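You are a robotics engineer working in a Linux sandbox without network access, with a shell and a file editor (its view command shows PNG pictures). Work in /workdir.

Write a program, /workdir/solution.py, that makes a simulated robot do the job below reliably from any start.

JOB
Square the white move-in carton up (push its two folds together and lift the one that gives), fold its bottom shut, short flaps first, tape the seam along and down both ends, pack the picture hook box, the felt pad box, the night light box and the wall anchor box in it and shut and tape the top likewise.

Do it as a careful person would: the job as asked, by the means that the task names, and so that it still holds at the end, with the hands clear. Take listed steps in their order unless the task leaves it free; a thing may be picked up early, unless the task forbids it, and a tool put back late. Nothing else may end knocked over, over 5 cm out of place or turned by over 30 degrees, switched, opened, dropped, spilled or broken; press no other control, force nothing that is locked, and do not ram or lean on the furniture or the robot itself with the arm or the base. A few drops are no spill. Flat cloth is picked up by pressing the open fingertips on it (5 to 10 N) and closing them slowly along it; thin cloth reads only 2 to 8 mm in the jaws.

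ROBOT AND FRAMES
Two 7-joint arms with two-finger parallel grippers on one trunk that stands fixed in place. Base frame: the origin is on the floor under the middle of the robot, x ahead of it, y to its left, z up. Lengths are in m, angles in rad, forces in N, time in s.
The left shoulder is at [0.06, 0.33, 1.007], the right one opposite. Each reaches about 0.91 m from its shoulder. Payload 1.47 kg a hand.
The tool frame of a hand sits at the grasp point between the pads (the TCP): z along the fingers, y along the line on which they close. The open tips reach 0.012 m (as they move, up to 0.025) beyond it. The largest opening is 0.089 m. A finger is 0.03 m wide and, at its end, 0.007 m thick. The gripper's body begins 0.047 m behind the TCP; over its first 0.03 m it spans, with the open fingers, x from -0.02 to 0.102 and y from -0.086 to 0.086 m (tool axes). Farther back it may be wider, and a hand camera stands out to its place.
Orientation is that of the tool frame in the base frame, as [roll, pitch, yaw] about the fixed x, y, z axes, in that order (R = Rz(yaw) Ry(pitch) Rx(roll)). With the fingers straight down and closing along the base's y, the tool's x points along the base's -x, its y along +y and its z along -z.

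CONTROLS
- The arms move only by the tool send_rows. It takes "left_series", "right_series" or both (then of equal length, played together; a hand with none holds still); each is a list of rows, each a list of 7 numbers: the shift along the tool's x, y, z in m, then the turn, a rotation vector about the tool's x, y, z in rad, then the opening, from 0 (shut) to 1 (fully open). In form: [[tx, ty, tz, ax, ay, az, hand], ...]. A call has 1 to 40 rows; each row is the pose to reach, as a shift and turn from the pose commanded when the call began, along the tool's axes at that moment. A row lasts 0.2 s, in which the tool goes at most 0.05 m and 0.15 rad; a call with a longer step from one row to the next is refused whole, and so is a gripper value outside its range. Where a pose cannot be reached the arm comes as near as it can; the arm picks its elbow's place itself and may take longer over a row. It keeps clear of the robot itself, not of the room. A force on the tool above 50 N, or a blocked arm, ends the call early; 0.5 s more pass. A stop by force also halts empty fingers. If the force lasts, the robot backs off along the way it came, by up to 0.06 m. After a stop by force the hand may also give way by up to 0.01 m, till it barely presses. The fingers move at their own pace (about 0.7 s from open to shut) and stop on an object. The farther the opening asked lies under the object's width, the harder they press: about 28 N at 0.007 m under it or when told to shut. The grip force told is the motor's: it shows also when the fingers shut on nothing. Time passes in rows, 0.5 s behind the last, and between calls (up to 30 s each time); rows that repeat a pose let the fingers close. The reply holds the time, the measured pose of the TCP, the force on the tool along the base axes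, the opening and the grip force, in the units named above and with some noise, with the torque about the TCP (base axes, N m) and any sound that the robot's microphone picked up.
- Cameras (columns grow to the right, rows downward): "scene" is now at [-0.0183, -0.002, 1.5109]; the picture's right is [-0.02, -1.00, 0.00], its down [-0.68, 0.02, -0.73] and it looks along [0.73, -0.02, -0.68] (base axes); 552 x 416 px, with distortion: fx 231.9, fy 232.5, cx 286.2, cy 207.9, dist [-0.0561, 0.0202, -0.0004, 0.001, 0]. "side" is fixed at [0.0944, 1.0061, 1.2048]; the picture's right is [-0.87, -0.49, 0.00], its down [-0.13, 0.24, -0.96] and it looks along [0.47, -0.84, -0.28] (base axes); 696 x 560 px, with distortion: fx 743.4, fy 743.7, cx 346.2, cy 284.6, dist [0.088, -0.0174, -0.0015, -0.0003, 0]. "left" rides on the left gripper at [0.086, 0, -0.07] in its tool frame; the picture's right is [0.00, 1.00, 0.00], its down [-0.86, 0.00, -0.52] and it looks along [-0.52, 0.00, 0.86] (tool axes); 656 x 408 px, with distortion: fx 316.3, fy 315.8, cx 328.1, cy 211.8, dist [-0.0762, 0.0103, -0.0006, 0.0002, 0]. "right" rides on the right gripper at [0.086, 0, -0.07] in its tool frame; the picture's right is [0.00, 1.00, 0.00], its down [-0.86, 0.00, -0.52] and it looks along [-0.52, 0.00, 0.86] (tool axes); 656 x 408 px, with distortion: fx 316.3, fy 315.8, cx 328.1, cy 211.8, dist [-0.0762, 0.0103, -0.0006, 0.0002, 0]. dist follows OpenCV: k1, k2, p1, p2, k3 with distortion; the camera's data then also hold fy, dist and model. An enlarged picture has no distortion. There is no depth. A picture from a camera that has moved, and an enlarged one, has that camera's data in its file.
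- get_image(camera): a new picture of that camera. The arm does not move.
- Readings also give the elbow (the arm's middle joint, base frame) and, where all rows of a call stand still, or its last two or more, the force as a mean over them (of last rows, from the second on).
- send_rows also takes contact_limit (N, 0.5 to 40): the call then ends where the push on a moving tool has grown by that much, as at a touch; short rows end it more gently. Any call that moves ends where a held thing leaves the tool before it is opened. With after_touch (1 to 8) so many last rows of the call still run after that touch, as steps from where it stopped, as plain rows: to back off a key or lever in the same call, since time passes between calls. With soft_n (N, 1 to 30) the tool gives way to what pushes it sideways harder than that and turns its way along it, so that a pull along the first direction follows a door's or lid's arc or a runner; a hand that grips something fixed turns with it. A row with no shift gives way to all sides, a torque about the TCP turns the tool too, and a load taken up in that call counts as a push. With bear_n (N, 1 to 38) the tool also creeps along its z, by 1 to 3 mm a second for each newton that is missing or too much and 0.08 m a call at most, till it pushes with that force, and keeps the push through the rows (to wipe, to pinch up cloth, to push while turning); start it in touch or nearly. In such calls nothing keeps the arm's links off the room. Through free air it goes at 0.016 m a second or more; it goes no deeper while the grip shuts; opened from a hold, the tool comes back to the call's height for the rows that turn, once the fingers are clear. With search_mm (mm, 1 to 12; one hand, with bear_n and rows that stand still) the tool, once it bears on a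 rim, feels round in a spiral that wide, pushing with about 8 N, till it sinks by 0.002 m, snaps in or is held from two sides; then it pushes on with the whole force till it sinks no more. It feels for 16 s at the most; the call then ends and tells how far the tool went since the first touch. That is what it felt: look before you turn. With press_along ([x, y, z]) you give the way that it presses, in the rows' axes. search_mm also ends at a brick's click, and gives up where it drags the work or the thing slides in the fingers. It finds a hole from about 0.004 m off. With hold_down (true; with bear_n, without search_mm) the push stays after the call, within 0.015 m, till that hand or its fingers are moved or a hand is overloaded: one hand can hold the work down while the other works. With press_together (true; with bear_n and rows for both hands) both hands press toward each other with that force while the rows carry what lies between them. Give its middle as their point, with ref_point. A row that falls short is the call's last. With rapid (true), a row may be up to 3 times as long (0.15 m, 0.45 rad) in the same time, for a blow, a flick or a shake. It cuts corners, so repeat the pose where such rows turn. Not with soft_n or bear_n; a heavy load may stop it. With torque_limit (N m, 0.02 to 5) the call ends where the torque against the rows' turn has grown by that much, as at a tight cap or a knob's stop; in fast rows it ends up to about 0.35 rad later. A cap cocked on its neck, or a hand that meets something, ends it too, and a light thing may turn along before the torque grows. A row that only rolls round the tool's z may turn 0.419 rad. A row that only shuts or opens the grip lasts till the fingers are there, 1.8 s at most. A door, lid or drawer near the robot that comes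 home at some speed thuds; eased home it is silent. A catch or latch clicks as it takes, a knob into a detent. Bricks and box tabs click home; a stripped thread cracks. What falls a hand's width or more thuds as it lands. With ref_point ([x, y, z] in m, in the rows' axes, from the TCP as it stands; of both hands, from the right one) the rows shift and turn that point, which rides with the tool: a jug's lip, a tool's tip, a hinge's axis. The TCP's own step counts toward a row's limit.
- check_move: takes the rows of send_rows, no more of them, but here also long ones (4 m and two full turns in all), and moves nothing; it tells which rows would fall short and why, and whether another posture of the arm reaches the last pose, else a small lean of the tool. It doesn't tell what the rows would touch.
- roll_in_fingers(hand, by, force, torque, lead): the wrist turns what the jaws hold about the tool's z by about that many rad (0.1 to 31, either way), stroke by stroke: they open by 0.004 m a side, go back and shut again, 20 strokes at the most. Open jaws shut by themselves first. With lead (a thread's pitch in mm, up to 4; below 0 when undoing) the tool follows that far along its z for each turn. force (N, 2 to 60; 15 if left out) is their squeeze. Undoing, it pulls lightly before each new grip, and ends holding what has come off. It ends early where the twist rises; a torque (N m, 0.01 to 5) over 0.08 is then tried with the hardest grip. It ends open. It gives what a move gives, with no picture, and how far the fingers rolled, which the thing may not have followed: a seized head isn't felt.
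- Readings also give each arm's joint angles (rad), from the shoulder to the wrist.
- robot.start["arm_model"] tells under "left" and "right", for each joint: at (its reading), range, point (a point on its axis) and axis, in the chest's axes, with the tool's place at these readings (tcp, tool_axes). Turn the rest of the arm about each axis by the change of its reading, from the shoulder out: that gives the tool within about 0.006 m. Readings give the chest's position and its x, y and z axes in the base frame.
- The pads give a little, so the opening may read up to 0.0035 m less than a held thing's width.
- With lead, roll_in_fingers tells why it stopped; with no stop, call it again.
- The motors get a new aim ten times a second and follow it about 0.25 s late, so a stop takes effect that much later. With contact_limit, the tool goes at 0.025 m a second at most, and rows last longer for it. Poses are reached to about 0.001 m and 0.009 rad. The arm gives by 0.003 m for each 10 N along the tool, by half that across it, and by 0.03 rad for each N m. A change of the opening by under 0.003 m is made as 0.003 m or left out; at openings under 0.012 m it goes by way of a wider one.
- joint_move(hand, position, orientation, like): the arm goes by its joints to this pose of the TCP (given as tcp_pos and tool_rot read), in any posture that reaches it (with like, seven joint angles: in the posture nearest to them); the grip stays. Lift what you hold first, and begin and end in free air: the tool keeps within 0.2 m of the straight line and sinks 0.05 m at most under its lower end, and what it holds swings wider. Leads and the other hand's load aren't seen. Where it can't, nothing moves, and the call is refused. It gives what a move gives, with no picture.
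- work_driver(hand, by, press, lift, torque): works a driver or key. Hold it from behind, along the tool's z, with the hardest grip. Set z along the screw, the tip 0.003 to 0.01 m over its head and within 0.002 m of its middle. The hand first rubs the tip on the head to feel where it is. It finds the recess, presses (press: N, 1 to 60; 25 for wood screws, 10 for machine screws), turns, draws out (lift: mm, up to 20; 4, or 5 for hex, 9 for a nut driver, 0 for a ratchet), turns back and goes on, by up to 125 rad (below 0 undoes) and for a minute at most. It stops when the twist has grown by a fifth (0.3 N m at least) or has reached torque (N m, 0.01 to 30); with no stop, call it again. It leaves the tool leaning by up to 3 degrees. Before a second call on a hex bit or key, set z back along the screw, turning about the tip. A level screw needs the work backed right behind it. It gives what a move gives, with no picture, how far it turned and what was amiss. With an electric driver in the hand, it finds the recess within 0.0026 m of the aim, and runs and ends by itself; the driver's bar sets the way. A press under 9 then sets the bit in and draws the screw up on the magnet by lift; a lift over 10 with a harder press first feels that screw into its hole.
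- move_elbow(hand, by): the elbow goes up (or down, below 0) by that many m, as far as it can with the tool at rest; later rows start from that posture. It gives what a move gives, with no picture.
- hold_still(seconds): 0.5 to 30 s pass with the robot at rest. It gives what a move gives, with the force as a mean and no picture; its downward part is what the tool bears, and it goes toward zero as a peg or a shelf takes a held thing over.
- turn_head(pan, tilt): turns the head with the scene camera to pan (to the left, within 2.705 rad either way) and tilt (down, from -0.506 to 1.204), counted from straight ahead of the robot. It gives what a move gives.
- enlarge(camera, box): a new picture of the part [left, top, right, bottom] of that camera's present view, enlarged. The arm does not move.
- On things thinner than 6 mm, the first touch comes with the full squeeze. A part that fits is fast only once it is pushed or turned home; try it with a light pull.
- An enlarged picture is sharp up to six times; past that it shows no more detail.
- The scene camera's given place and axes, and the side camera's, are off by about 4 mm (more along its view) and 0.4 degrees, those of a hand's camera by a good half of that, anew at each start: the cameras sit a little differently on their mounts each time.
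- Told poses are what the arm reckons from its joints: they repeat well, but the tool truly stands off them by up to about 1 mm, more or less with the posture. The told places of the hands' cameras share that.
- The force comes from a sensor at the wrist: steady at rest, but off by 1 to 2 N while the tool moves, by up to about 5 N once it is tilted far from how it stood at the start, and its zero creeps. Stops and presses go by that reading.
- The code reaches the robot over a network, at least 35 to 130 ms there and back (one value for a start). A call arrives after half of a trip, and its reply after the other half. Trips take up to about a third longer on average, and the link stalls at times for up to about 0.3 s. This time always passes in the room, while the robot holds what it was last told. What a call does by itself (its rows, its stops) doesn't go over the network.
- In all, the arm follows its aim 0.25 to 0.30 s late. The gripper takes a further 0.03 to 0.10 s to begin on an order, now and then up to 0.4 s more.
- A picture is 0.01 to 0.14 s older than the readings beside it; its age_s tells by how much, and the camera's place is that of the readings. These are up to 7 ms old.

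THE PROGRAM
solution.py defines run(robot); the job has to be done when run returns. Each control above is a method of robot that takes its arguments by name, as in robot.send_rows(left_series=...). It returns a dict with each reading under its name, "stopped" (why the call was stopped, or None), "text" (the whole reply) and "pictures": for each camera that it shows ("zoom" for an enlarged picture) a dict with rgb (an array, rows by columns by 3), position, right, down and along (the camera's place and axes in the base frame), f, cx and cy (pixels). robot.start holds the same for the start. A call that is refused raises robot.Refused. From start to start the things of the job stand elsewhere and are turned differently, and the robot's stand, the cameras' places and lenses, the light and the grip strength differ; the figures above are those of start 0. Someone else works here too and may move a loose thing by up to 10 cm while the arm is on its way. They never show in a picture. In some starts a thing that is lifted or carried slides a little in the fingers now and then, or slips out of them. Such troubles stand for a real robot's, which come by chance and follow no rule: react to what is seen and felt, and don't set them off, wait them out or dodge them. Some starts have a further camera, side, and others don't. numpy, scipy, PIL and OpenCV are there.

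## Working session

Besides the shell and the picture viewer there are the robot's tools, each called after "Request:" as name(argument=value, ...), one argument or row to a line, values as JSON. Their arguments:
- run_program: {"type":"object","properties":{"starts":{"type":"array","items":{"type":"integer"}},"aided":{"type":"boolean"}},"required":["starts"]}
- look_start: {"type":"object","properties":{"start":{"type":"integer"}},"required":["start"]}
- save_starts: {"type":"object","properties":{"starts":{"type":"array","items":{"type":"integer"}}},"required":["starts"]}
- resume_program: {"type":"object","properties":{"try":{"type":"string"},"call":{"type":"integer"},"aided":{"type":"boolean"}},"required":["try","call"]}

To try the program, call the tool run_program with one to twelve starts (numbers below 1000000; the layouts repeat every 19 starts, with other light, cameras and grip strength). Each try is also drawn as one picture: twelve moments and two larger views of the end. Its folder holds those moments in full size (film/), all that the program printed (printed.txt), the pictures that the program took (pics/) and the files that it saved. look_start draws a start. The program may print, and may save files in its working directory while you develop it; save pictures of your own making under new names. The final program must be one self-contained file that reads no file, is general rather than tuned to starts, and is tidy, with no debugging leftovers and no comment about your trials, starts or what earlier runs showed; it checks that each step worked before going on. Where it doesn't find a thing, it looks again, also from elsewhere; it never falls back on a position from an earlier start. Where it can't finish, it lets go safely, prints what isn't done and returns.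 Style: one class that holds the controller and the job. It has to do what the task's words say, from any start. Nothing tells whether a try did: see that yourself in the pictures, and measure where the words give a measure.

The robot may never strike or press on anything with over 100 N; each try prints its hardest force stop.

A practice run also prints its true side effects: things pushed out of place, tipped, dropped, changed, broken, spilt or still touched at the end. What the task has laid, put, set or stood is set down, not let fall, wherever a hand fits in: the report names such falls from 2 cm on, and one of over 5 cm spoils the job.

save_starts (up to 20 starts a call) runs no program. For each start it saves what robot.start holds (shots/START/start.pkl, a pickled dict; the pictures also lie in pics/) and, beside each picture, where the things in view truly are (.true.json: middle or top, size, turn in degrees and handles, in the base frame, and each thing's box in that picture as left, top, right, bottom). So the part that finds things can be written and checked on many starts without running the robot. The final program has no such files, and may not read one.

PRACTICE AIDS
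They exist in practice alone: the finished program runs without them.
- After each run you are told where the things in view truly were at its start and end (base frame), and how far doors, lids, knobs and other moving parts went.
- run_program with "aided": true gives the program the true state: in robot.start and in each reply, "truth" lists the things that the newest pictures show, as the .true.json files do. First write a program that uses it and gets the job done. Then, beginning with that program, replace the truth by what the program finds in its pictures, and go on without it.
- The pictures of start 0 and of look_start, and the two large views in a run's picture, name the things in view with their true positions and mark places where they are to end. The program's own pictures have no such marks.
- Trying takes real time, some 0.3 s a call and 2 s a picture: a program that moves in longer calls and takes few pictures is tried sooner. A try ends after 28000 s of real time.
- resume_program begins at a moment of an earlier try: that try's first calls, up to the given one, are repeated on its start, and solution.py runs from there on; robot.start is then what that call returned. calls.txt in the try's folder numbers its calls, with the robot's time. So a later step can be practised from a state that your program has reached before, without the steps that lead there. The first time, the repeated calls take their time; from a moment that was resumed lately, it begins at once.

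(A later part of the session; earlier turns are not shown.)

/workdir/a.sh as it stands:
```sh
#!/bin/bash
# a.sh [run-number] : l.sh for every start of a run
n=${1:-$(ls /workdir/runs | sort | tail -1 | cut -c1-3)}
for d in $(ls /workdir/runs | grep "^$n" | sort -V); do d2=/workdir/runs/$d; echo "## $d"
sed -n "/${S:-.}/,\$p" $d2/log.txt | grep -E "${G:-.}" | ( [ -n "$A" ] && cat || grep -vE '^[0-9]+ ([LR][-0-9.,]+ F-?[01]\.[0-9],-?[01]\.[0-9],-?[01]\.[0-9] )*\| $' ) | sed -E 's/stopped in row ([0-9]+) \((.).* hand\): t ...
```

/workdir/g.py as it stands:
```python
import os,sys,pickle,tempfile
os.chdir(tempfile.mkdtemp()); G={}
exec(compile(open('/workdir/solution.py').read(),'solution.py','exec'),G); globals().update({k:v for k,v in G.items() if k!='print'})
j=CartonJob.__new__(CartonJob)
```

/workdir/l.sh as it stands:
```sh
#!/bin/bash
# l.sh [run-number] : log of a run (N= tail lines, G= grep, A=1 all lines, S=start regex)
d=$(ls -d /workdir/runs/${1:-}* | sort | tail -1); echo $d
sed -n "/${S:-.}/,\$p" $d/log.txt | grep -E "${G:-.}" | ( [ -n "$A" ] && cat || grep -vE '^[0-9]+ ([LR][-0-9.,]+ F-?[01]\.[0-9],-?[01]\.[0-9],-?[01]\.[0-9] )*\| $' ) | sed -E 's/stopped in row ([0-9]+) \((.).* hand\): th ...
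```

```bash
cd /workdir; G='=== (end|fail)|!!|where|File|MOVED|Error|thud|out of reach|slip \[ *-?([3-9]|[0-9][0-9])' W=170 N=24 ./a.sh 083 | sed -E 's/ L-?[0-9.]+,.*//' ; python3 -W ignore tabs.py 083
```

```text
## 083_start50
211
212
=== end call 472 t=930 carton (0.5875,-0.1310,-25.2)
## 083_start51
=== end call 482 t=972 carton (0.6085,-0.1875,-14.6)
## 083_start52
=== end call 489 t=972 carton (0.5670,-0.2155,-9.0)
## 083_start53
60
=== end call 483 t=958 carton (0.6255,-0.1670,-13.2)
## 083_start54
!! Trouble: the gun's roller does not meet the carton
  where attempt:1663 seal:1623 lay_tape:1566 bear:1534
!! Trouble: the tape gun hangs askew in the hand
  where attempt:1663 seal:1623 lay_tape:1553 carry:1549 check_hold:824 find_slip:1768 find_slip:820
!! Trouble: the gun's roller does not meet the carton
  where attempt:1663 seal:1623 lay_tape:1566 bear:1534
  note MOVED?
!! Trouble: the gun's roller does not meet the carton
  where attempt:1663 seal:1623 lay_tape:1566 bear:1534
  note MOVED?
!! Trouble: the gun's roller does not meet the carton
  where attempt:1663 seal:1623 lay_tape:1566 bear:1534
  note MOVED?
  note MOVED?
!! Trouble: the gun's roller does not meet the carton
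  where attempt:1663 seal:1623 lay_tape:1566 bear:1534
File "solution.py", line 1623, in seal File "solution.py", line 1566, in lay_tape File "solution.py", line 1534, in bear <run_path>.Trouble: the gun's roller does not mee
=== fail call 852 t=1639 carton (0.6445,-0.1715,-20.7)
## 083_start55
=== end call 458 t=916 carton (0.6055,-0.1170,-22.1)
## 083_start57
=== end call 462 t=928 carton (0.6325,-0.1630,-16.3)
## 083_start59
=== end call 451 t=920 carton (0.6280,-0.1540,-17.2)
## 083_start60
=== end call 500 t=1036 carton (0.6010,-0.1960,-13.0)
## 083_start62
=== end call 511 t=1071 carton (0.6325,-0.1575,-16.7)
## 083_start63
=== end call 446 t=933 carton (0.6400,-0.1575,-15.8)
## 083_start65
=== end call 460 t=963 carton (0.6280,-0.1590,-17.4)
_start50 s07 [-12  -4   1  60] | _start50 s09 [ 48 101] | _start50 end [-12  97 103 105] | 
_start51 s07 [-12  66] | _start51 s09 [ 48 104] | _start51 end [-12   0   5 109] | 
_start52 s07 [-12   2   6  65] | _start52 s09 [47 84] | _start52 end [-12 107] | 
_start53 s07 [-12   1   5  65] | _start53 s09 [ 46 103] | _start53 end [-12  -3   2 104] | 
_start54 s07 [-12   0   6  64] | _start54 s09 [ 46 101] | 
_start55 s07 [-12   2   7  65] | _start55 s09 [49 85] | _start55 end [-12  -1   2  84  85  86] | 
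_start57 s07 [-12   1   5  65] | _start57 s09 [ 44 102] | _start57 end [-12  -6  -2 101] | 
_start59 s07 [-12  66] | _start59 s09 [47 99] | _start59 end [-12   0   5  96 100 103 105 107] | 
_start60 s07 [-12  -1   3  63] | _start60 s09 [43 99] | _start60 end [-12  -7  -2 100] | 
_start62 s07 [-12  -3   2  60] | _start62 s09 [ 47 101] | _start62 end [-12  -3   1  91  92  93] | 
_start63 s07 [-12   1   6  66] | _start63 s09 [ 49 105] | _start63 end [-12  -1   5 108] | 
_start65 s07 [-12  65] | _start65 s09 [ 46 102] | _start65 end [-12  -3   0 102] | 
```

View /workdir/v/a.png

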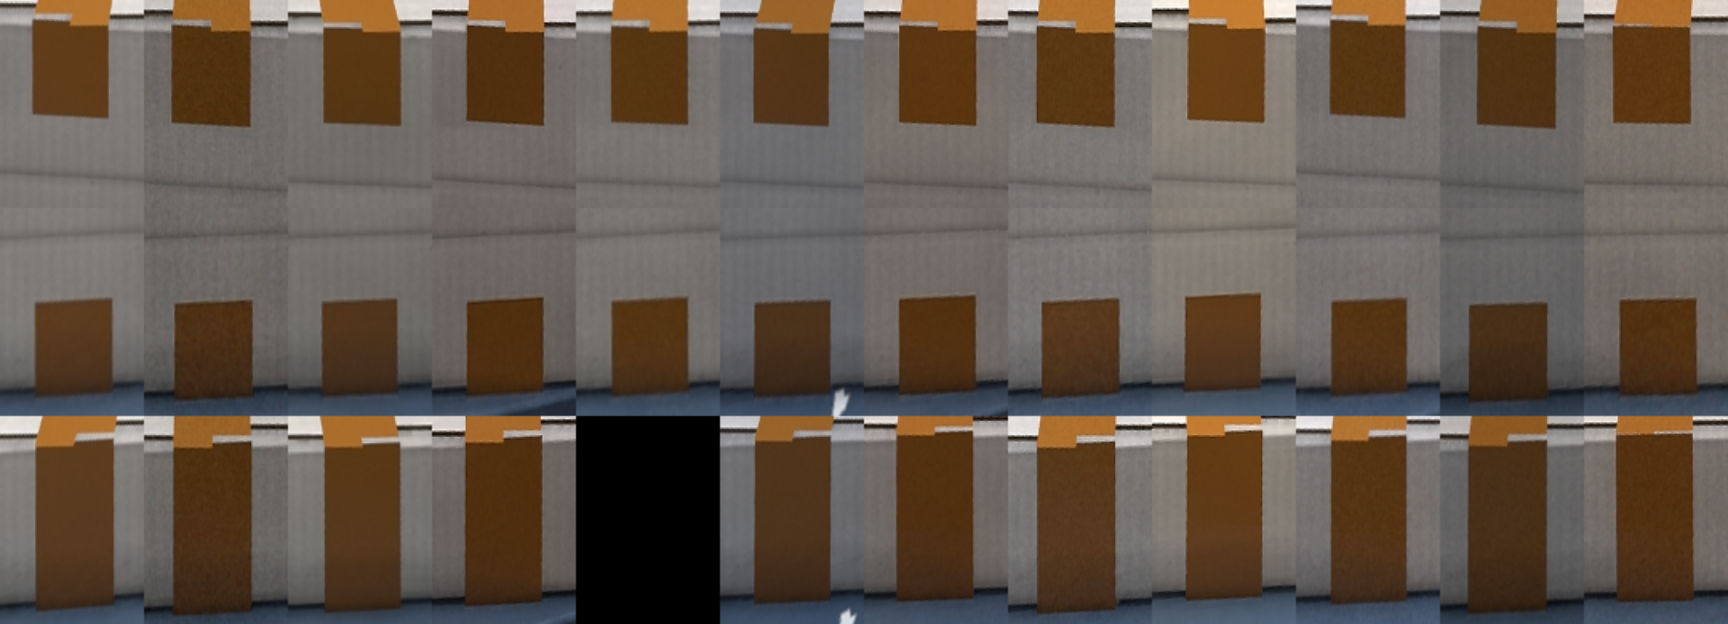

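```bash
cd /workdir && ls && wc -l src/*.py && cat build.sh && cat l.sh a.sh
```

```text
__pycache__
a.sh
build.sh
cam.py
dry.py
e.py
ed.py
exp1.py
g.py
g1.py
g2.py
ih.py
jumps.py
kin.py
l.sh
lay.pkl
lib.py
lib0.py
m.sh
mont.py
p.sh
p1.py
p2.py
pics
plan.py
roll2.py
rolls.pkl
rolls.py
runs
shots
solution.py
src
src_064
src_077
src_079
start0
steps.txt
summ.py
t.py
tabs.py
v
  439 src/a_head.py
  199 src/b_ctrl.py
  234 src/c_see.py
  756 src/d_job.py
   63 src/e_run.py
  128 src/z_dev.py
 1819 total
#!/bin/bash
# build.sh                       -> final solution.py
# build.sh STATE step step ...   -> dev solution.py (STATE = - or run:name)
cd /workdir
if [ $# = 0 ]; then cat src/[a-y]_*.py > solution.py; else
  st=$1; shift
  [ "$st" = - ] && st="" || st=$(ls /workdir/runs/${st%%:*}*/state_*${st##*:}*.pkl | head -1)
  cat src/[a-z]_*.py e.py > solution.py
  python3 - "$st" "$@" >> solution.py <<'PY'
import sys
print('STATE=%r\nSTEPS=%r'%(sys.argv[1],sys.argv[2:]))
PY
  [ -n "$st" ] && grep -h "=== $(basename $st .pkl | cut -c7-)" $(dirname $st)/log.txt
fi
python3 -m py_compile solution.py
#!/bin/bash
# l.sh [run-number] : log of a run (N= tail lines, G= grep, A=1 all lines, S=start regex)
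d=$(ls -d /workdir/runs/${1:-}* | sort | tail -1); echo $d
sed -n "/${S:-.}/,\$p" $d/log.txt | grep -E "${G:-.}" | ( [ -n "$A" ] && cat || grep -vE '^[0-9]+ ([LR][-0-9.,]+ F-?[01]\.[0-9],-?[01]\.[0-9],-?[01]\.[0-9] )*\| $' ) | sed -E 's/stopped in row ([0-9]+) \((.).* hand\): the held thing left.*measured one/LEFT-TOOL \2/' | cut -c1-${W:-230} | tail -${N:-100}
#!/bin/bash
# a.sh [run-number] : l.sh for every start of a run
n=${1:-$(ls /workdir/runs | sort | tail -1 | cut -c1-3)}
for d in $(ls /workdir/runs | grep "^$n" | sort -V); do d2=/workdir/runs/$d; echo "## $d"
sed -n "/${S:-.}/,\$p" $d2/log.txt | grep -E "${G:-.}" | ( [ -n "$A" ] && cat || grep -vE '^[0-9]+ ([LR][-0-9.,]+ F-?[01]\.[0-9],-?[01]\.[0-9],-?[01]\.[0-9] )*\| $' ) | sed -E 's/stopped in row ([0-9]+) \((.).* hand\): the held thing left.*measured one/LEFT-TOOL \2/' | cut -c1-${W:-230} | tail -${N:-100}; done
```

```bash
cd /workdir && cat src/d_job.py
```

```text
    # Squaring the carton up

    def survey(self):
        self.park(*HANDS, height=1.0)
        self.call("turn_head", pan=-0.12, tilt=0.87)
        self.look_around()
        self.carton = self.calibrate(self.find_flat())
        self.gun = self.find_gun()
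        self.gun_hold = upright_hold(self.gun)
        self.map_table(self.carton)

    def calibrate(self, flat):
        """Correct the scene camera by the hand camera's nearer view of the flat carton."""
        for _ in range(3):
            self.travel({"right": Pose(point(flat, z=0.98) - 0.05 * AHEAD, leaning(-AHEAD, 20, AHEAD), OPEN)}, 1.0)
            near, seen = fit_edges(self.picture("get_image", camera="right"), FLAT_EDGES, flat, 0.035, 4)
            self.park("right", height=1.0)
            before, flat = flat, self.fit_flat(flat)
            if seen > 0.6 and apart(flat, before) < 0.004:
                self.correct_sight(point(flat, z=FLAT_TOP), point(near, z=FLAT_TOP))
                return near
        raise Trouble("the cameras do not agree on the flat carton")

    def hover(self, stances, height, find):
        """Look at the carton, bring the hands to their stances over it and see that it is still there."""
        before, loaded = None, {hand: self.aim[hand] for hand in HANDS if self.held[hand]}
        for _ in range(4):
            self.park(*(hand for hand in HANDS if hand not in loaded), height=height)
            place = find()
            self.travel(stances(place), height)
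            if self.stays_put() or (before and apart(before, place) < 0.004):
                return place
            before = place
            if loaded:
                self.travel(loaded, height)
        raise Trouble("the carton does not stay in its place")

    @staticmethod
    def squaring_hands(flat):
        """The hand that stops the one fold and the hand that lifts the other."""
        return HANDS if sin(flat.yaw) < 0 else HANDS[::-1]

    @staticmethod
    def stopping(flat, angle, squeeze):
        """Shut fingers against the fold that stays down; they lean away as the wall comes up."""
        way = heading(flat.yaw)
        lean, rise = np.interp(angle, [45, 75, 100], [15, 42, 50]), np.interp(angle, [45, 80, 100], [0, 0.032, 0.045])
        edge = point(flat, -FLAT[0] / 2, z=TABLE + CARD + rise) - 0.02 * crosswise(flat)
        edge += way * (squeeze + rise * math.tan(math.radians(90 - max(angle, 45))))
        return tips_at(edge - 0.007 * (way * cos(lean) + UP * sin(lean)), leaning(-way, lean, crosswise(flat)))

    @staticmethod
    def lifting(flat, angle, squeeze):
        """Open fingers astride the fold that gives, on its arc."""
        way, gap, lean = heading(flat.yaw), 0.05, 20
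        fold = point(flat, (LENGTH - WIDTH) / 2 + WIDTH * cos(angle), z=TABLE + CARD + WIDTH * sin(angle))
        drop = np.interp(angle, [25, 70, 85, 100], [-0.0008, 0.0135, 0.0135, 0.017])
        slope = min(sin(lean) / cos(lean), cos(angle) / sin(angle))
        edge = fold - 0.02 * crosswise(flat) - UP * drop + way * (CARD * sin(angle) - max(drop, 0.0) * slope)
        edge -= squeeze * (way * cos(min(angle, 45)) + UP * sin(min(angle, 45)) * (angle > 10))
        return tips_at(edge - (way * cos(lean) - UP * sin(lean)) * gap / 2, leaning(way, lean, crosswise(flat)), gap)

    @staticmethod
    def dragging(flat, height):
        return tips_at(point(flat, z=FLAT_TOP + height), leaning(-crosswise(flat), 8, crosswise(flat)), OPEN)

    def flat_spot(self, flat):
        """Where the flat carton leaves room for a hand at each fold."""
        stop, lifter = self.squaring_hands(flat)
        body = patch(-FLAT[0] / 2, FLAT[0] / 2, -FLAT[1] / 2, FLAT[1] / 2)
        near = 0.02 * np.sign(sin(flat.yaw))
        zones = np.vstack([body, patch(-FLAT[0] / 2 - 0.04, -FLAT[0] / 2, -FLAT[1] / 2, FLAT[1] / 2),
                           patch(FLAT[0] / 2, FLAT[0] / 2 + 0.065, near - 0.02, near + 0.02)])

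        def poses(place):
            return [(stop, self.stopping(place, 2, -0.015)), (lifter, self.lifting(place, 2, -0.015)),
                    (lifter, self.lifting(place, 110, 0.0)), (lifter, self.lifting(place, 133, 0.0)),
                    *self.clamp(self.lying(place), LENGTH, TABLE + 0.1, 60 if stop == "left" else -30).items()]

        foot = patch(-FLAT[0] / 2 - 0.02, 0.1, -0.05, 0.05)
        return self.best_spot(flat, [flat.yaw], zones, foot, poses, body)

    def make_room(self):
        """Press on the flat carton and slide it clear of its neighbours."""
        for _ in range(5):
            spot = self.flat_spot(self.carton)
            if apart(self.carton, spot) < 0.012:
                return
            self.travel({"right": self.dragging(self.carton, 0.1)}, 0.95)
            flat = self.fit_flat(self.carton)
            if apart(flat, self.carton) < 0.02:
                self.go("right", self.dragging(flat, 0.015))
                self.tare("right")
                if not self.touch("right", -0.03 * UP):
                    raise Trouble("the flat carton is not under the hand")
                self.hold_down("right", 7.0, give=0.0004)
                self.nudge("right", point(spot) - point(flat))
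                self.nudge("right", 0.02 * UP)
                flat = flat._replace(x=spot.x, y=spot.y)
            self.park("right", height=0.95)
            self.carton = self.fit_flat(flat)
        raise Trouble("the flat carton does not slide clear")

    def square_up(self):
        """Square the carton, and again from where it has sunk to if it does not stay up."""
        for _ in range(4):
            angle = self.find_tube()
            if angle > 70:
                self.bottom_near = self.squaring_hands(self.carton)[0] == "left"
                return
            if angle == 2:
                self.carton = self.fit_flat(self.carton)
                self.make_room()
            self.lift_fold(self.carton, angle)
        raise Trouble("the carton does not stay square")

    def lift_fold(self, flat, start):
        """Push the folds together, lift the one that gives and bend the creases past square."""
        stop, lifter = self.squaring_hands(flat)
        way = heading(flat.yaw)
        stances = {stop: self.stopping(flat, 2, -0.014), lifter: self.lifting(flat, 2, -0.014)}
        self.travel({hand: shifted(pose, 0.17 * UP) for hand, pose in stances.items()}, 0.96)
        if start == 2 and apart(self.fit_flat(flat), flat) > 0.008:
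            raise Trouble("the flat carton has been moved")
        self.move({hand: [shifted(pose, 0.008 * UP)] for hand, pose in stances.items()})
        self.tare(*HANDS)
        errors = {}
        for hand, pose in stances.items():
            self.touch(hand, -0.022 * UP)
            error = self.pose(hand).at[2] - touching(TABLE * UP, UP, pose.axes, pose.gap).at[2]
            errors[hand] = UP * error * (abs(error) < 0.003)
            self.nudge(hand, 0.003 * UP)

        def play(steps, speed):
            """Steps are the lifter's angle, the stop's angle and the squeeze; returns the push on the fold."""
            self.move({stop: [shifted(self.stopping(flat, at, squeeze), errors[stop]) for _, at, squeeze in steps],
                       lifter: [shifted(self.lifting(flat, at, squeeze), errors[lifter]) for at, _, squeeze in steps]}, speed)
            return -self.force(lifter) @ way

        angle = max(start, 30)
        play([(start, start, squeeze) for squeeze in (-0.014, 0.0, 0.007)], SLOW)
        push = play([(at, at, 0.007) for at in np.linspace(start, angle, 15)], EASY)
        while start == 2:       # It rises as one plate, under a growing push, until its creases give.
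            angle += 5
            before, push = push, play([(angle, min(angle, 45), 0.007)], EASY)
            if push < before + 0.8:
                break
            if push > 32 or angle > 55:
                play([(at, min(at, 45), 0.007) for at in np.linspace(angle, 2, 15)] + [(2, 2, -0.014)], EASY)
                raise Trouble("the fold does not give")
        play([(at, at, np.interp(at, [angle, angle + 15], [0.007, 0.0])) for at in np.linspace(angle, 103, 18)], EASY)
        self.move({stop: [within_reach(stop, shifted(self.aim[stop], (UP - way) * 0.04 * step)) for step in range(1, 7)],
                   lifter: [self.lifting(flat, at, 0.0) for at in (106, 111, 118, 125, 131, 135)]}, EASY)
        self.wait(12)
        self.go(lifter, *(self.lifting(flat, at, 0.0) for at in range(128, 95, -8)),
                shifted(self.lifting(flat, 88, -0.01), 0.04 * UP), speed=EASY)
        self.nudge(lifter, 0.06 * UP + 0.12 * way, FAST)

    # Turning it over

    @staticmethod
    def lying(flat, angle=90):
        """The middle of the squared carton, with its yaw from left to right."""
        return Place(*point(flat, (cos(angle) - 1) * WIDTH / 2)[:2], wrap(flat.yaw + 90, 180) - 90)

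    @staticmethod
    def clamp(place, span, z, pitch, squeeze=0.0):
        """The hands on two opposite walls: the left is a pivot, the right's two fingers do the turning."""
        way = heading(place.yaw)
        wrist = UP * cos(pitch) - heading(place.yaw + 90) * sin(pitch)
        pivot, turner = leaning(-way, 28, -way), frame(-way * sin(26) - wrist * cos(26), way)
        middle, half = point(place, z=z), (span + 2 * CARD) / 2 - squeeze
        return {"left": tips_at(middle - way * half + 0.012 * pivot[:, 0], pivot),
                "right": tips_at(middle + way * half + 0.012 * turner[:, 0], turner, 0.06)}

    def roll(self, find, end, span, heights, pitches):
        """Clamp the carton between the hands, lift it, give it a quarter turn and set it down."""
        def play(steps, speed):
            poses = [self.clamp(place, span, z, pitch, squeeze) for place, z, pitch, squeeze in steps]
            self.move({hand: [pose[hand] for pose in poses] for hand in HANDS}, speed)

        def clamped():
            return min(abs(self.force(hand) @ heading(start.yaw)) for hand in HANDS) > 4.0

        (low, high, rest), (first, last) = heights, pitches
        start = self.hover(lambda place: self.clamp(place, span, low + 0.17, np.clip(first, 0, 45), -0.035), low + 0.19, find)
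        self.move({hand: [within_reach(hand, pose)] for hand, pose in self.clamp(start, span, low + 0.1, first, -0.03).items()})
        play([(start, low, first, -0.025)], FAST)
        self.tare(*HANDS)
        play([(start, low, first, 0.008)], 0.006)
        if not clamped():
            raise Trouble("the carton is not between the hands")
        play([(start, high, first, 0.008)] + [(between(start, end, share), high, first + (last - first) * share, 0.008)
                                              for share in np.linspace(0, 1, 10)[1:]], 0.02)
        if not clamped():
            raise Trouble("the carton has left the hands")
        play([(end, rest + 0.01, last, 0.008)], EASY)
        play([(end, rest, last, 0.008), (end, rest, last, -0.004), (end, rest, last, -0.025)], SLOW)
        above = self.clamp(end, span, rest + 0.17, np.clip(last, 0, 45), -0.04)
        self.move({hand: [shifted(self.aim[hand], 0.03 * UP), within_reach(hand, above[hand])] for hand in HANDS})

    def taping_needs(self, place, middle):
        """The poses of the taping that stretch and fold the arms the most."""
        top = middle + HEIGHT / 2
        beside = shifted(self.taping(place, 0.144, TABLE + 0.055, 0), 0.11 * heading(place.yaw - 90))
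        return [("left", self.holding_strip(place, top)), ("left", self.holding_seam(place, top)), ("right", beside),
                ("right", self.taping(place, 0.138, top - 0.05, 0)), ("right", self.taping(place, -0.135, top, NEAR_LEAN))]

    def work_spot(self, middle):
        """Where both hands can shut and tape the carton whose walls have their middle at this height.

        The best place for the taping alone, close to that, is noted as well.
        """
        def needs(place):
            needed = [*self.taping_needs(place, middle), ("left", self.folding_long("left", place, middle, 85)),
                      *self.clamp(place._replace(yaw=place.yaw - 90), WIDTH, middle, -30).items()]
            if middle == UPRIGHT:
                return needed + [("left", self.packing(place, box, *step))
                                 for box in BOXES[:2] for step in ((0.0,), (0.175, 12))]
            return needed + [("left", self.beside_long("left", place, middle)),
                             *((hand, self.folding_short(hand, place, middle, angle)) for hand in HANDS for angle in (0, 110))]

        foot = patch(-LENGTH / 2, LENGTH / 2, -WIDTH / 2, WIDTH / 2)
        hands = (patch(-0.08, 0.08, 0.0, WIDTH / 2 + 0.055) if middle == UPRIGHT
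                 else patch(-0.03, 0.03, -WIDTH / 2 - 0.055, WIDTH / 2 + 0.055))
        taping = np.vstack([foot, patch(0.0, LENGTH / 2 + 0.09, -0.03, 0.03)])
        gun = joined(self.taping(Place(0.0, 0.0, 0.0), -0.135, middle + HEIGHT / 2, NEAR_LEAN), inverse(self.gun_hold))
        search = partial(self.best_spot, yaws=range(-22, 3, 4), foot=foot * 0.85, butt=gun.at + gun.axes @ GUN_BUTT)
        spot = search(Place(0.63, -0.15, -14), zones=np.vstack([taping, hands]), poses=needs)
        self.taping_spot = search(spot, zones=taping, poses=partial(self.taping_needs, middle=middle))
        return spot

    @staticmethod
    def pinching(hand, place, middle, depth, gap, angle=0.0):
        """A hand astride the rim of the long flap on its side, which is bent outward by this angle."""
        way, outward = heading(place.yaw), heading(place.yaw + 90) * SIDES[hand]
        flap, skew = UP * cos(angle) + outward * sin(angle), 0.45 if hand == "left" else 0.0
        hinge = point(place, z=middle + HEIGHT / 2) + outward * WIDTH / 2
        return tips_at(hinge + flap * (FLAP - depth), frame(way * skew - flap, way), gap)

    def stand_up(self):
        """Roll the squared carton onto its top flaps."""
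        def find():
            angle = self.find_tube()
            return self.lying(self.carton, angle)

        def poses(place):
            return [*self.clamp(place, LENGTH, ON_FLAPS + 0.035, 30 - first).items(),
                    ("right", self.pinching("right", place, ON_FLAPS, 0.0, 0.0))]

        spot, first = self.work_spot(ON_FLAPS), 60 if self.bottom_near else -30
        zones = np.array([heading(angle) * 0.135 for angle in range(0, 360, 15)])
        foot = patch(-LENGTH / 2, LENGTH / 2, -WIDTH / 2, WIDTH / 2)
        end = self.best_spot(spot._replace(yaw=-80), range(-100, -69, 5), zones, foot, poses)
        self.roll(find, end, LENGTH, (TABLE + (WIDTH + CARD) / 2, 0.902, ON_FLAPS), (first, 30 - first))
        self.carton = end

    def swing_round(self):
        """Take the carton by a flap and slide it round until its seam points at the robot."""
        def pinching(place, depth, gap):
            return self.pinching("right", place, ON_FLAPS, depth, gap)

        spot = self.work_spot(ON_FLAPS)
        for _ in range(3):
            start = self.hover(lambda place: {"right": pinching(place, -0.03, 0.04)}, 1.05, self.find_open_tube)
< truncated lines 267-479 >
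...a box, seen from the middle of its underside; turned by 90, it takes the ends."""
        span = box.length if turn % 180 else box.width
        return touching(UP * max(0.003, box.height - 0.026), UP, leaning(-heading(turn), pitch, heading(turn)), span)

    def packing(self, place, box, height, lean=None):
        """The left hand with a box so high above its place in the carton, as it rests on its near edge."""
        index = BOXES.index(box)
        along, least = STACKS[index % 2]
        lean = max(least, lean or 0)
        axes = frame(UP * cos(lean) - heading(place.yaw) * sin(lean), heading(place.yaw - 90))
        edge = point(place, along, -0.02, FLOOR + sum(under.height for under in BOXES[index % 2:index:2]) + height)
        return joined(Pose(edge + axes[:, 1] * box.width / 2, axes), self.box_hold(box))._replace(gap=None)

    def choose_hold(self, box, place):
        """The hand, turn and pitch to take a box with: those for packing if there is reach and room."""
        def spare(choice):
            pose = joined(lying_pose(place, BOARD), self.box_hold(box, *choice[1:]))
            return min(spare_reach(choice[0], pose), spare_room(self.carton, pose))

        for hands, turns, pitch in ((["left"], (0, 180), BOX_PITCH), (HANDS, (0, 180), 35),
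                                    (HANDS, (0, 90, 180, 270), 35), (HANDS, (0, 90, 180, 270), 50)):
            best = max(((hand, turn, pitch) for hand in hands for turn in turns), key=spare)
            if spare(best) > 0.008:
                return best
        raise Trouble(f"the {box.name} lies out of reach")

    def take_box(self, box):
        """Find a box, look again from above, grip it and lift it; returns the hand and its pitch."""
        for _ in range(4):
            guess = place = self.find_box(box)
            hand, turn, pitch = self.choose_hold(box, place)
            hold = self.box_hold(box, turn, pitch)
            wide = hold._replace(gap=min(OPEN, hold.gap + 0.024))

            def above(height):
                pose = joined(lying_pose(place, BOARD), wide)
                return within_reach(hand, shifted(pose, height * unit(UP - pose.axes[:, 2])))

            self.travel({hand: above(0.12)}, 0.98)
            place, seen = self.fit_box(self.picture("get_image", camera=hand), box, guess, 0.018)
            if seen > 0.75:
                self.go(hand, above(0.04))
                self.tare(hand)
                if not self.touch(hand, above(0.0).at - self.aim[hand].at, 4.0):
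                    if abs(self.grip(hand, hold.gap - 0.005) - hold.gap) < 0.004:
                        self.held[hand], self.box_grip, self.last_box = box, hold, box
                        self.correct_sight(point(guess, z=BOARD + box.height), point(place, z=BOARD + box.height))
                        self.go(hand, *(above(height)._replace(gap=None) for height in (0.04, 0.12)), speed=0.02)
                        return hand, pitch
                self.grip(hand, wide.gap)
                self.go(hand, above(0.12))
            self.park(hand, height=0.98)
        raise Trouble(f"the {box.name} is not to be had")

    def set_down(self, hand, pose):
        """Lower the box that a hand holds until it rests, at about this pose, and open the jaws a little."""
        self.tare(hand)
        rests = (self.send(self.rows({hand: [shifted(pose, 0.012 * UP)]}, 0.005, 0.05), contact_limit=5.0)
                 or self.touch(hand, -0.035 * UP))
        if not rests or self.pose(hand).at[2] > pose.at[2] + 0.024:      # It may have slid down in the jaws.
            raise Trouble(f"the {self.held[hand].name} does not come to rest where it should")
        self.held[hand] = None
        self.grip(hand, min(OPEN, self.pose(hand).gap + 0.0095))

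    def put_aside(self, hand):
        """Put the box that a hand holds on a free spot from where the left hand can pack it."""
        def poses(place):
            return [(hand, joined(lying_pose(place, TABLE), self.box_grip)),
                    ("left", joined(lying_pose(place, TABLE), self.box_hold(self.held[hand])))]

        zones = patch(-0.07, 0.07, -0.07, 0.07)
        spot = self.best_spot(Place(0.55, 0.15, -20), range(-80, 41, 20), zones, zones, poses)
        goal = poses(spot)[0][1]._replace(gap=None)
        self.travel({hand: shifted(goal, 0.06 * UP)}, 0.98)
        self.set_down(hand, goal)
        self.last_box = None
        self.nudge(hand, 0.08 * UP)
        self.park(hand, height=0.98)

    def pack(self, box):
        for _ in range(3):
            self.find_carton(UPRIGHT, SHORT_UP)
            if box == self.last_box and self.lies_inside(box):
                return
            self.map_table()
            hand, pitch = self.take_box(box)
            if pitch == BOX_PITCH:
                break
            self.put_aside(hand)
        else:
            raise Trouble(f"the {box.name} stays out of reach")
        self.go("left", within_reach("left", shifted(self.aim["left"], (0.99 - self.aim["left"].at[2]) * UP)))
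        place = self.hover(lambda place: {"left": self.packing(place, box, 0.2, 15)}, 0.99,
                           lambda: self.find_carton(UPRIGHT, SHORT_UP))
        above, inside = (within_reach("left", self.packing(place, box, *step), 0.003) for step in ((0.175, 12), (0.0,)))
        self.go("left", above)
        self.set_down("left", inside)
        self.nudge("left", 0.04 * UP)
        self.go("left", above, speed=0.025)
        if not self.lies_inside(box):
            raise Trouble(f"the {box.name} does not lie in the carton")

    def lies_inside(self, box):
        """Whether the left hand's camera sees the colour of this box within the carton's walls."""
        self.travel({"left": self.packing(self.carton, box, 0.2, 15)}, 0.99)
        picture = self.picture("get_image", camera="left")
        self.park("left", height=0.99)
        inside = lattice(np.arange(-0.1, 0.1, 0.003), np.arange(-0.065, 0.065, 0.003), FLOOR + 0.05)
        shown = colours(sample(picture["rgb"], project(picture, placed(self.carton, inside))))[box.label]
        return shown.sum() * 0.003 ** 2 > 0.15 * box.length * box.width

    # Taping

    def gripping_gun(self, gun, height, gap, tilt=0.0, pitch=0.0):
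        turn = Rotation.from_euler("xy", [tilt, pitch], degrees=True).as_matrix()
        tilted = Pose(GUN_RIM - turn @ GUN_RIM + height * UP, turn)
        return joined(joined(lying_pose(gun), tilted), self.gun_hold)._replace(gap=gap)

    def taping(self, place, along, z, lean):
        """The hand that has the gun's roller here, with the handle leaning toward the near end."""
        axes = frame(heading(place.yaw - 90), heading(place.yaw) * sin(lean) - UP * cos(lean))
        return joined(Pose(point(place, along, 0.0, z) - axes @ ROLLER, axes), self.gun_hold)

    def take_gun(self):
        for _ in range(3):
            above = joined(lying_pose(self.gun, 0.13), on_gun(20))._replace(gap=0.06)
            self.travel({"right": above}, 1.03)
            gun, seen = fit_edges(self.picture("get_image", camera="right"), GUN_EDGES, self.gun, 0.02, 6)
            if seen > 0.5:
                self.gun_hold = self.first_hold = upright_hold(gun)
                self.go("right", self.gripping_gun(gun, 0.035, 0.06))
                self.tare("right")
                if not self.touch("right", -0.035 * UP, 4.0) and abs(self.grip("right", 0.0) - 0.023) < 0.005:
                    if not self.gun_home:
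                        self.correct_sight(point(self.gun, z=ROLL_TOP), point(gun, z=ROLL_TOP))
                    self.gun, self.gun_home, self.first_slip = gun, self.gun_home or gun, self.find_slip()
                    self.held["right"] = GUN
                    return
                self.grip("right", 0.06)
                self.go("right", within_reach("right", above))
            self.park("right")
            self.gun = self.find_gun()
        raise Trouble("the tape gun is not to be had")

    def gun_way(self, place, along, height):
        """The gun's way on the table from a place, and on through the air till it hangs beside the carton.

        It is tilted on the table first: lifted level, it would sag in the jaws.
        """
        nearer = Place(min(place.x, 0.67), max(place.y, -0.55), -35.0)
        beside = Place(*point(self.carton, along - GUN_RIM[0], -0.08 - GUN_RIM[1])[:2], self.carton.yaw)
        low = [self.gripping_gun(between(place, nearer, share), 0.001 * (share > 0), 0.0, tilt)
               for share, tilt in ((0.0, 0), (0.1, 0), (0.7, 0), (0.8, 15), (0.9, 30), (1.0, 45))]
        high = [self.gripping_gun(between(nearer, beside, share), height * min(1.0, 3 * share), 0.0,
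                                  min(90, 45 + 75 * share), 90 * share) for share in np.linspace(0, 1, 7)[1:]]
        return low, high

    def put_gun_back(self):
        if self.held["right"] != GUN:
            return
        low, high = self.gun_way(self.gun_home, 0.05, self.middle + 0.11 - TABLE)
        self.go("right", *high[::-1], shifted(low[-1], 0.02 * UP), speed=0.03, turn=0.09)
        self.held["right"] = None
        self.go("right", *low[::-1], speed=EASY, turn=0.07)
        self.grip("right", 0.06)
        self.go("right", within_reach("right", shifted(self.aim["right"], 0.12 * UP)))
        self.gun = self.gun_home

    def lay_tape(self):
        """Roll the tape up the far wall, along the seam and down the near wall, and cut it.

        Returns the stretches on which no tape was heard to unroll.
        """
        place, way, missed = self.carton, heading(self.carton.yaw), []
        top, end = self.middle + HEIGHT / 2 + CARD / 2, (LENGTH + CARD) / 2 + ROLLER_RADIUS
        foot = top - TAPE_ENDS[self.middle]

        def roll(*steps):
            self.go("right", *(self.taping(place, *step) for step in steps), speed=0.006, turn=0.05)

        def bear(direction, give, least=5.5):
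            """Press the roller on; returns where it is aimed for that, along the seam and in height."""
            if not (3.2 < self.force("right") @ direction < 8.0 or self.press("right", direction, 4.0, 0.035, give)):
                raise Trouble("the gun's roller does not meet the carton")
            for _ in range(3):      # A push across the handle pries the jaws, so the force may level off.
                if self.force("right") @ direction < least:
                    self.nudge("right", direction * 2.5 * give, SLOW)
            gun = joined(self.aim["right"], inverse(self.gun_hold))
            aimed = gun.at + gun.axes @ ROLLER
            return local(place, aimed)[0], aimed[2]

        def listen(stretch):
            if "rip" not in self.sounds:
                missed.append(stretch)
            self.sounds = self.sounds.replace("rip", "")

        def carry(*poses):
            self.go("right", *poses, speed=0.025, turn=0.09)
            if not self.check_hold():
                raise Trouble("the tape gun has slid too far in the hand")

        low, high = self.gun_way(self.gun, end + 0.02, 0.055)
        carry(*low, *high)
        self.hold_down("left", 16.0)
        carry(self.taping(place, end + 0.014, foot, 0))
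        roll((end + 0.01, foot, 0))
        self.tare("right")
        self.sounds = ""
        for height, least in (((foot + top) / 2, 5.5), (top, 4.2)):
            far, _ = bear(-way, 0.0012, least)
            roll((far, height, 0))
        listen("far wall")
        clear = top + ROLLER_RADIUS + 0.006
        roll((far + 0.004, top + 0.007, 0), (far, clear, 0), (far - 0.012, clear, 0))
        for along in (0.08, 0.03):
            _, height = bear(-UP, 0.0005)
            roll((along, height, 0))
        listen("seam")
        self.go("left", shifted(self.aim["left"], 0.03 * UP)._replace(gap=0.07), speed=EASY)
        self.go("left", self.holding_strip(place, top + 0.03))
        self.tare("left")
        self.go("left", self.holding_strip(place, top), speed=0.008)
        self.hold_down("left", 16.0)
        self.check_hold()
        near = -end - 0.006
        steep = max(range(NEAR_LEAN, 54, -2), key=lambda lean: min(0.01, spare_reach("right", self.taping(place, near, top, lean))))
        roll((0.025, height, 0), (-0.02, height, 15), (-0.075, height - 0.002, steep))
        _, height = bear(-UP, 0.001)
        roll((near + 0.02, height, steep))
        listen("seam")
        roll((near + 0.008, top + 0.009, steep), (near, top + 0.004, steep), (near, top - 0.006, steep))
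        for height, least in zip(np.linspace(top - 0.016, foot, 4), (5.5, 5.0, 4.5, 4.5)):
            near, _ = bear(way, 0.0008, least)
            roll((near, height, steep))
        listen("near wall")
        self.sounds = ""
        for lean in (50, 46, 43, 40, 37):
            if "snap" not in self.sounds:
                roll((near, foot + 0.008, lean))
        roll((near - 0.025, foot, 50))
        if "snap" not in self.sounds:
            raise Trouble("the tape is not cut")
        self.move({"right": [self.taping(place, near - 0.025, top + 0.04, 40)],
                   "left": [within_reach("left", self.holding_strip(place, top + 0.1))]}, 0.02)
        self.park("left")
        return missed

    def check_tape(self):
        """Look whether tape lies along the whole seam and down the near wall."""
        place, top = self.find_carton(self.middle, SHUT), self.middle + HEIGHT / 2 + CARD
        seam = [point(place, along, 0.0, top) for along in np.linspace(-0.1, 0.1, 11)]
        wall = [point(place, -LENGTH / 2 - CARD, 0.0, top - drop) for drop in (0.018, 0.028, 0.038)]
        picture = self.look_at(point(place, z=self.middle), 0.2)
        for name, spots in (("along the seam", seam), ("down the near wall", wall)):
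            if colours(sample(picture["rgb"], project(picture, spots)))["orange"].mean() < 0.9:
                raise Trouble(f"the tape does not lie all {name}")

    def bring_in_reach(self):
        """Look at the shut carton; the hand that holds it slides it if the gun would not get round both its ends."""
        for slides_left in (2, 1, 0):
            place = self.carton = self.glimpse(standing(self.middle, SHUT), 0.02, 7) or self.carton
            if not slides_left or min(spare_reach(*need) for need in self.taping_needs(place, self.middle)) > 0.009:
                return
            hold = joined(inverse(lying_pose(place)), self.aim["left"])
            self.go("left", *(joined(lying_pose(between(place, self.taping_spot, share)), hold)
                              for share in np.linspace(0, 1, 5)[1:]), speed=SLOW, turn=0.03)
            self.carton = self.taping_spot

    def seal(self):
        self.fold_long_flaps()
        self.take_gun()
        self.bring_in_reach()
        missed = self.lay_tape()
        self.attempt(self.put_gun_back)
        self.park("right")
        if missed:
            raise Trouble(f"no tape has come off on the {missed[0]}")
        self.check_tape()
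```

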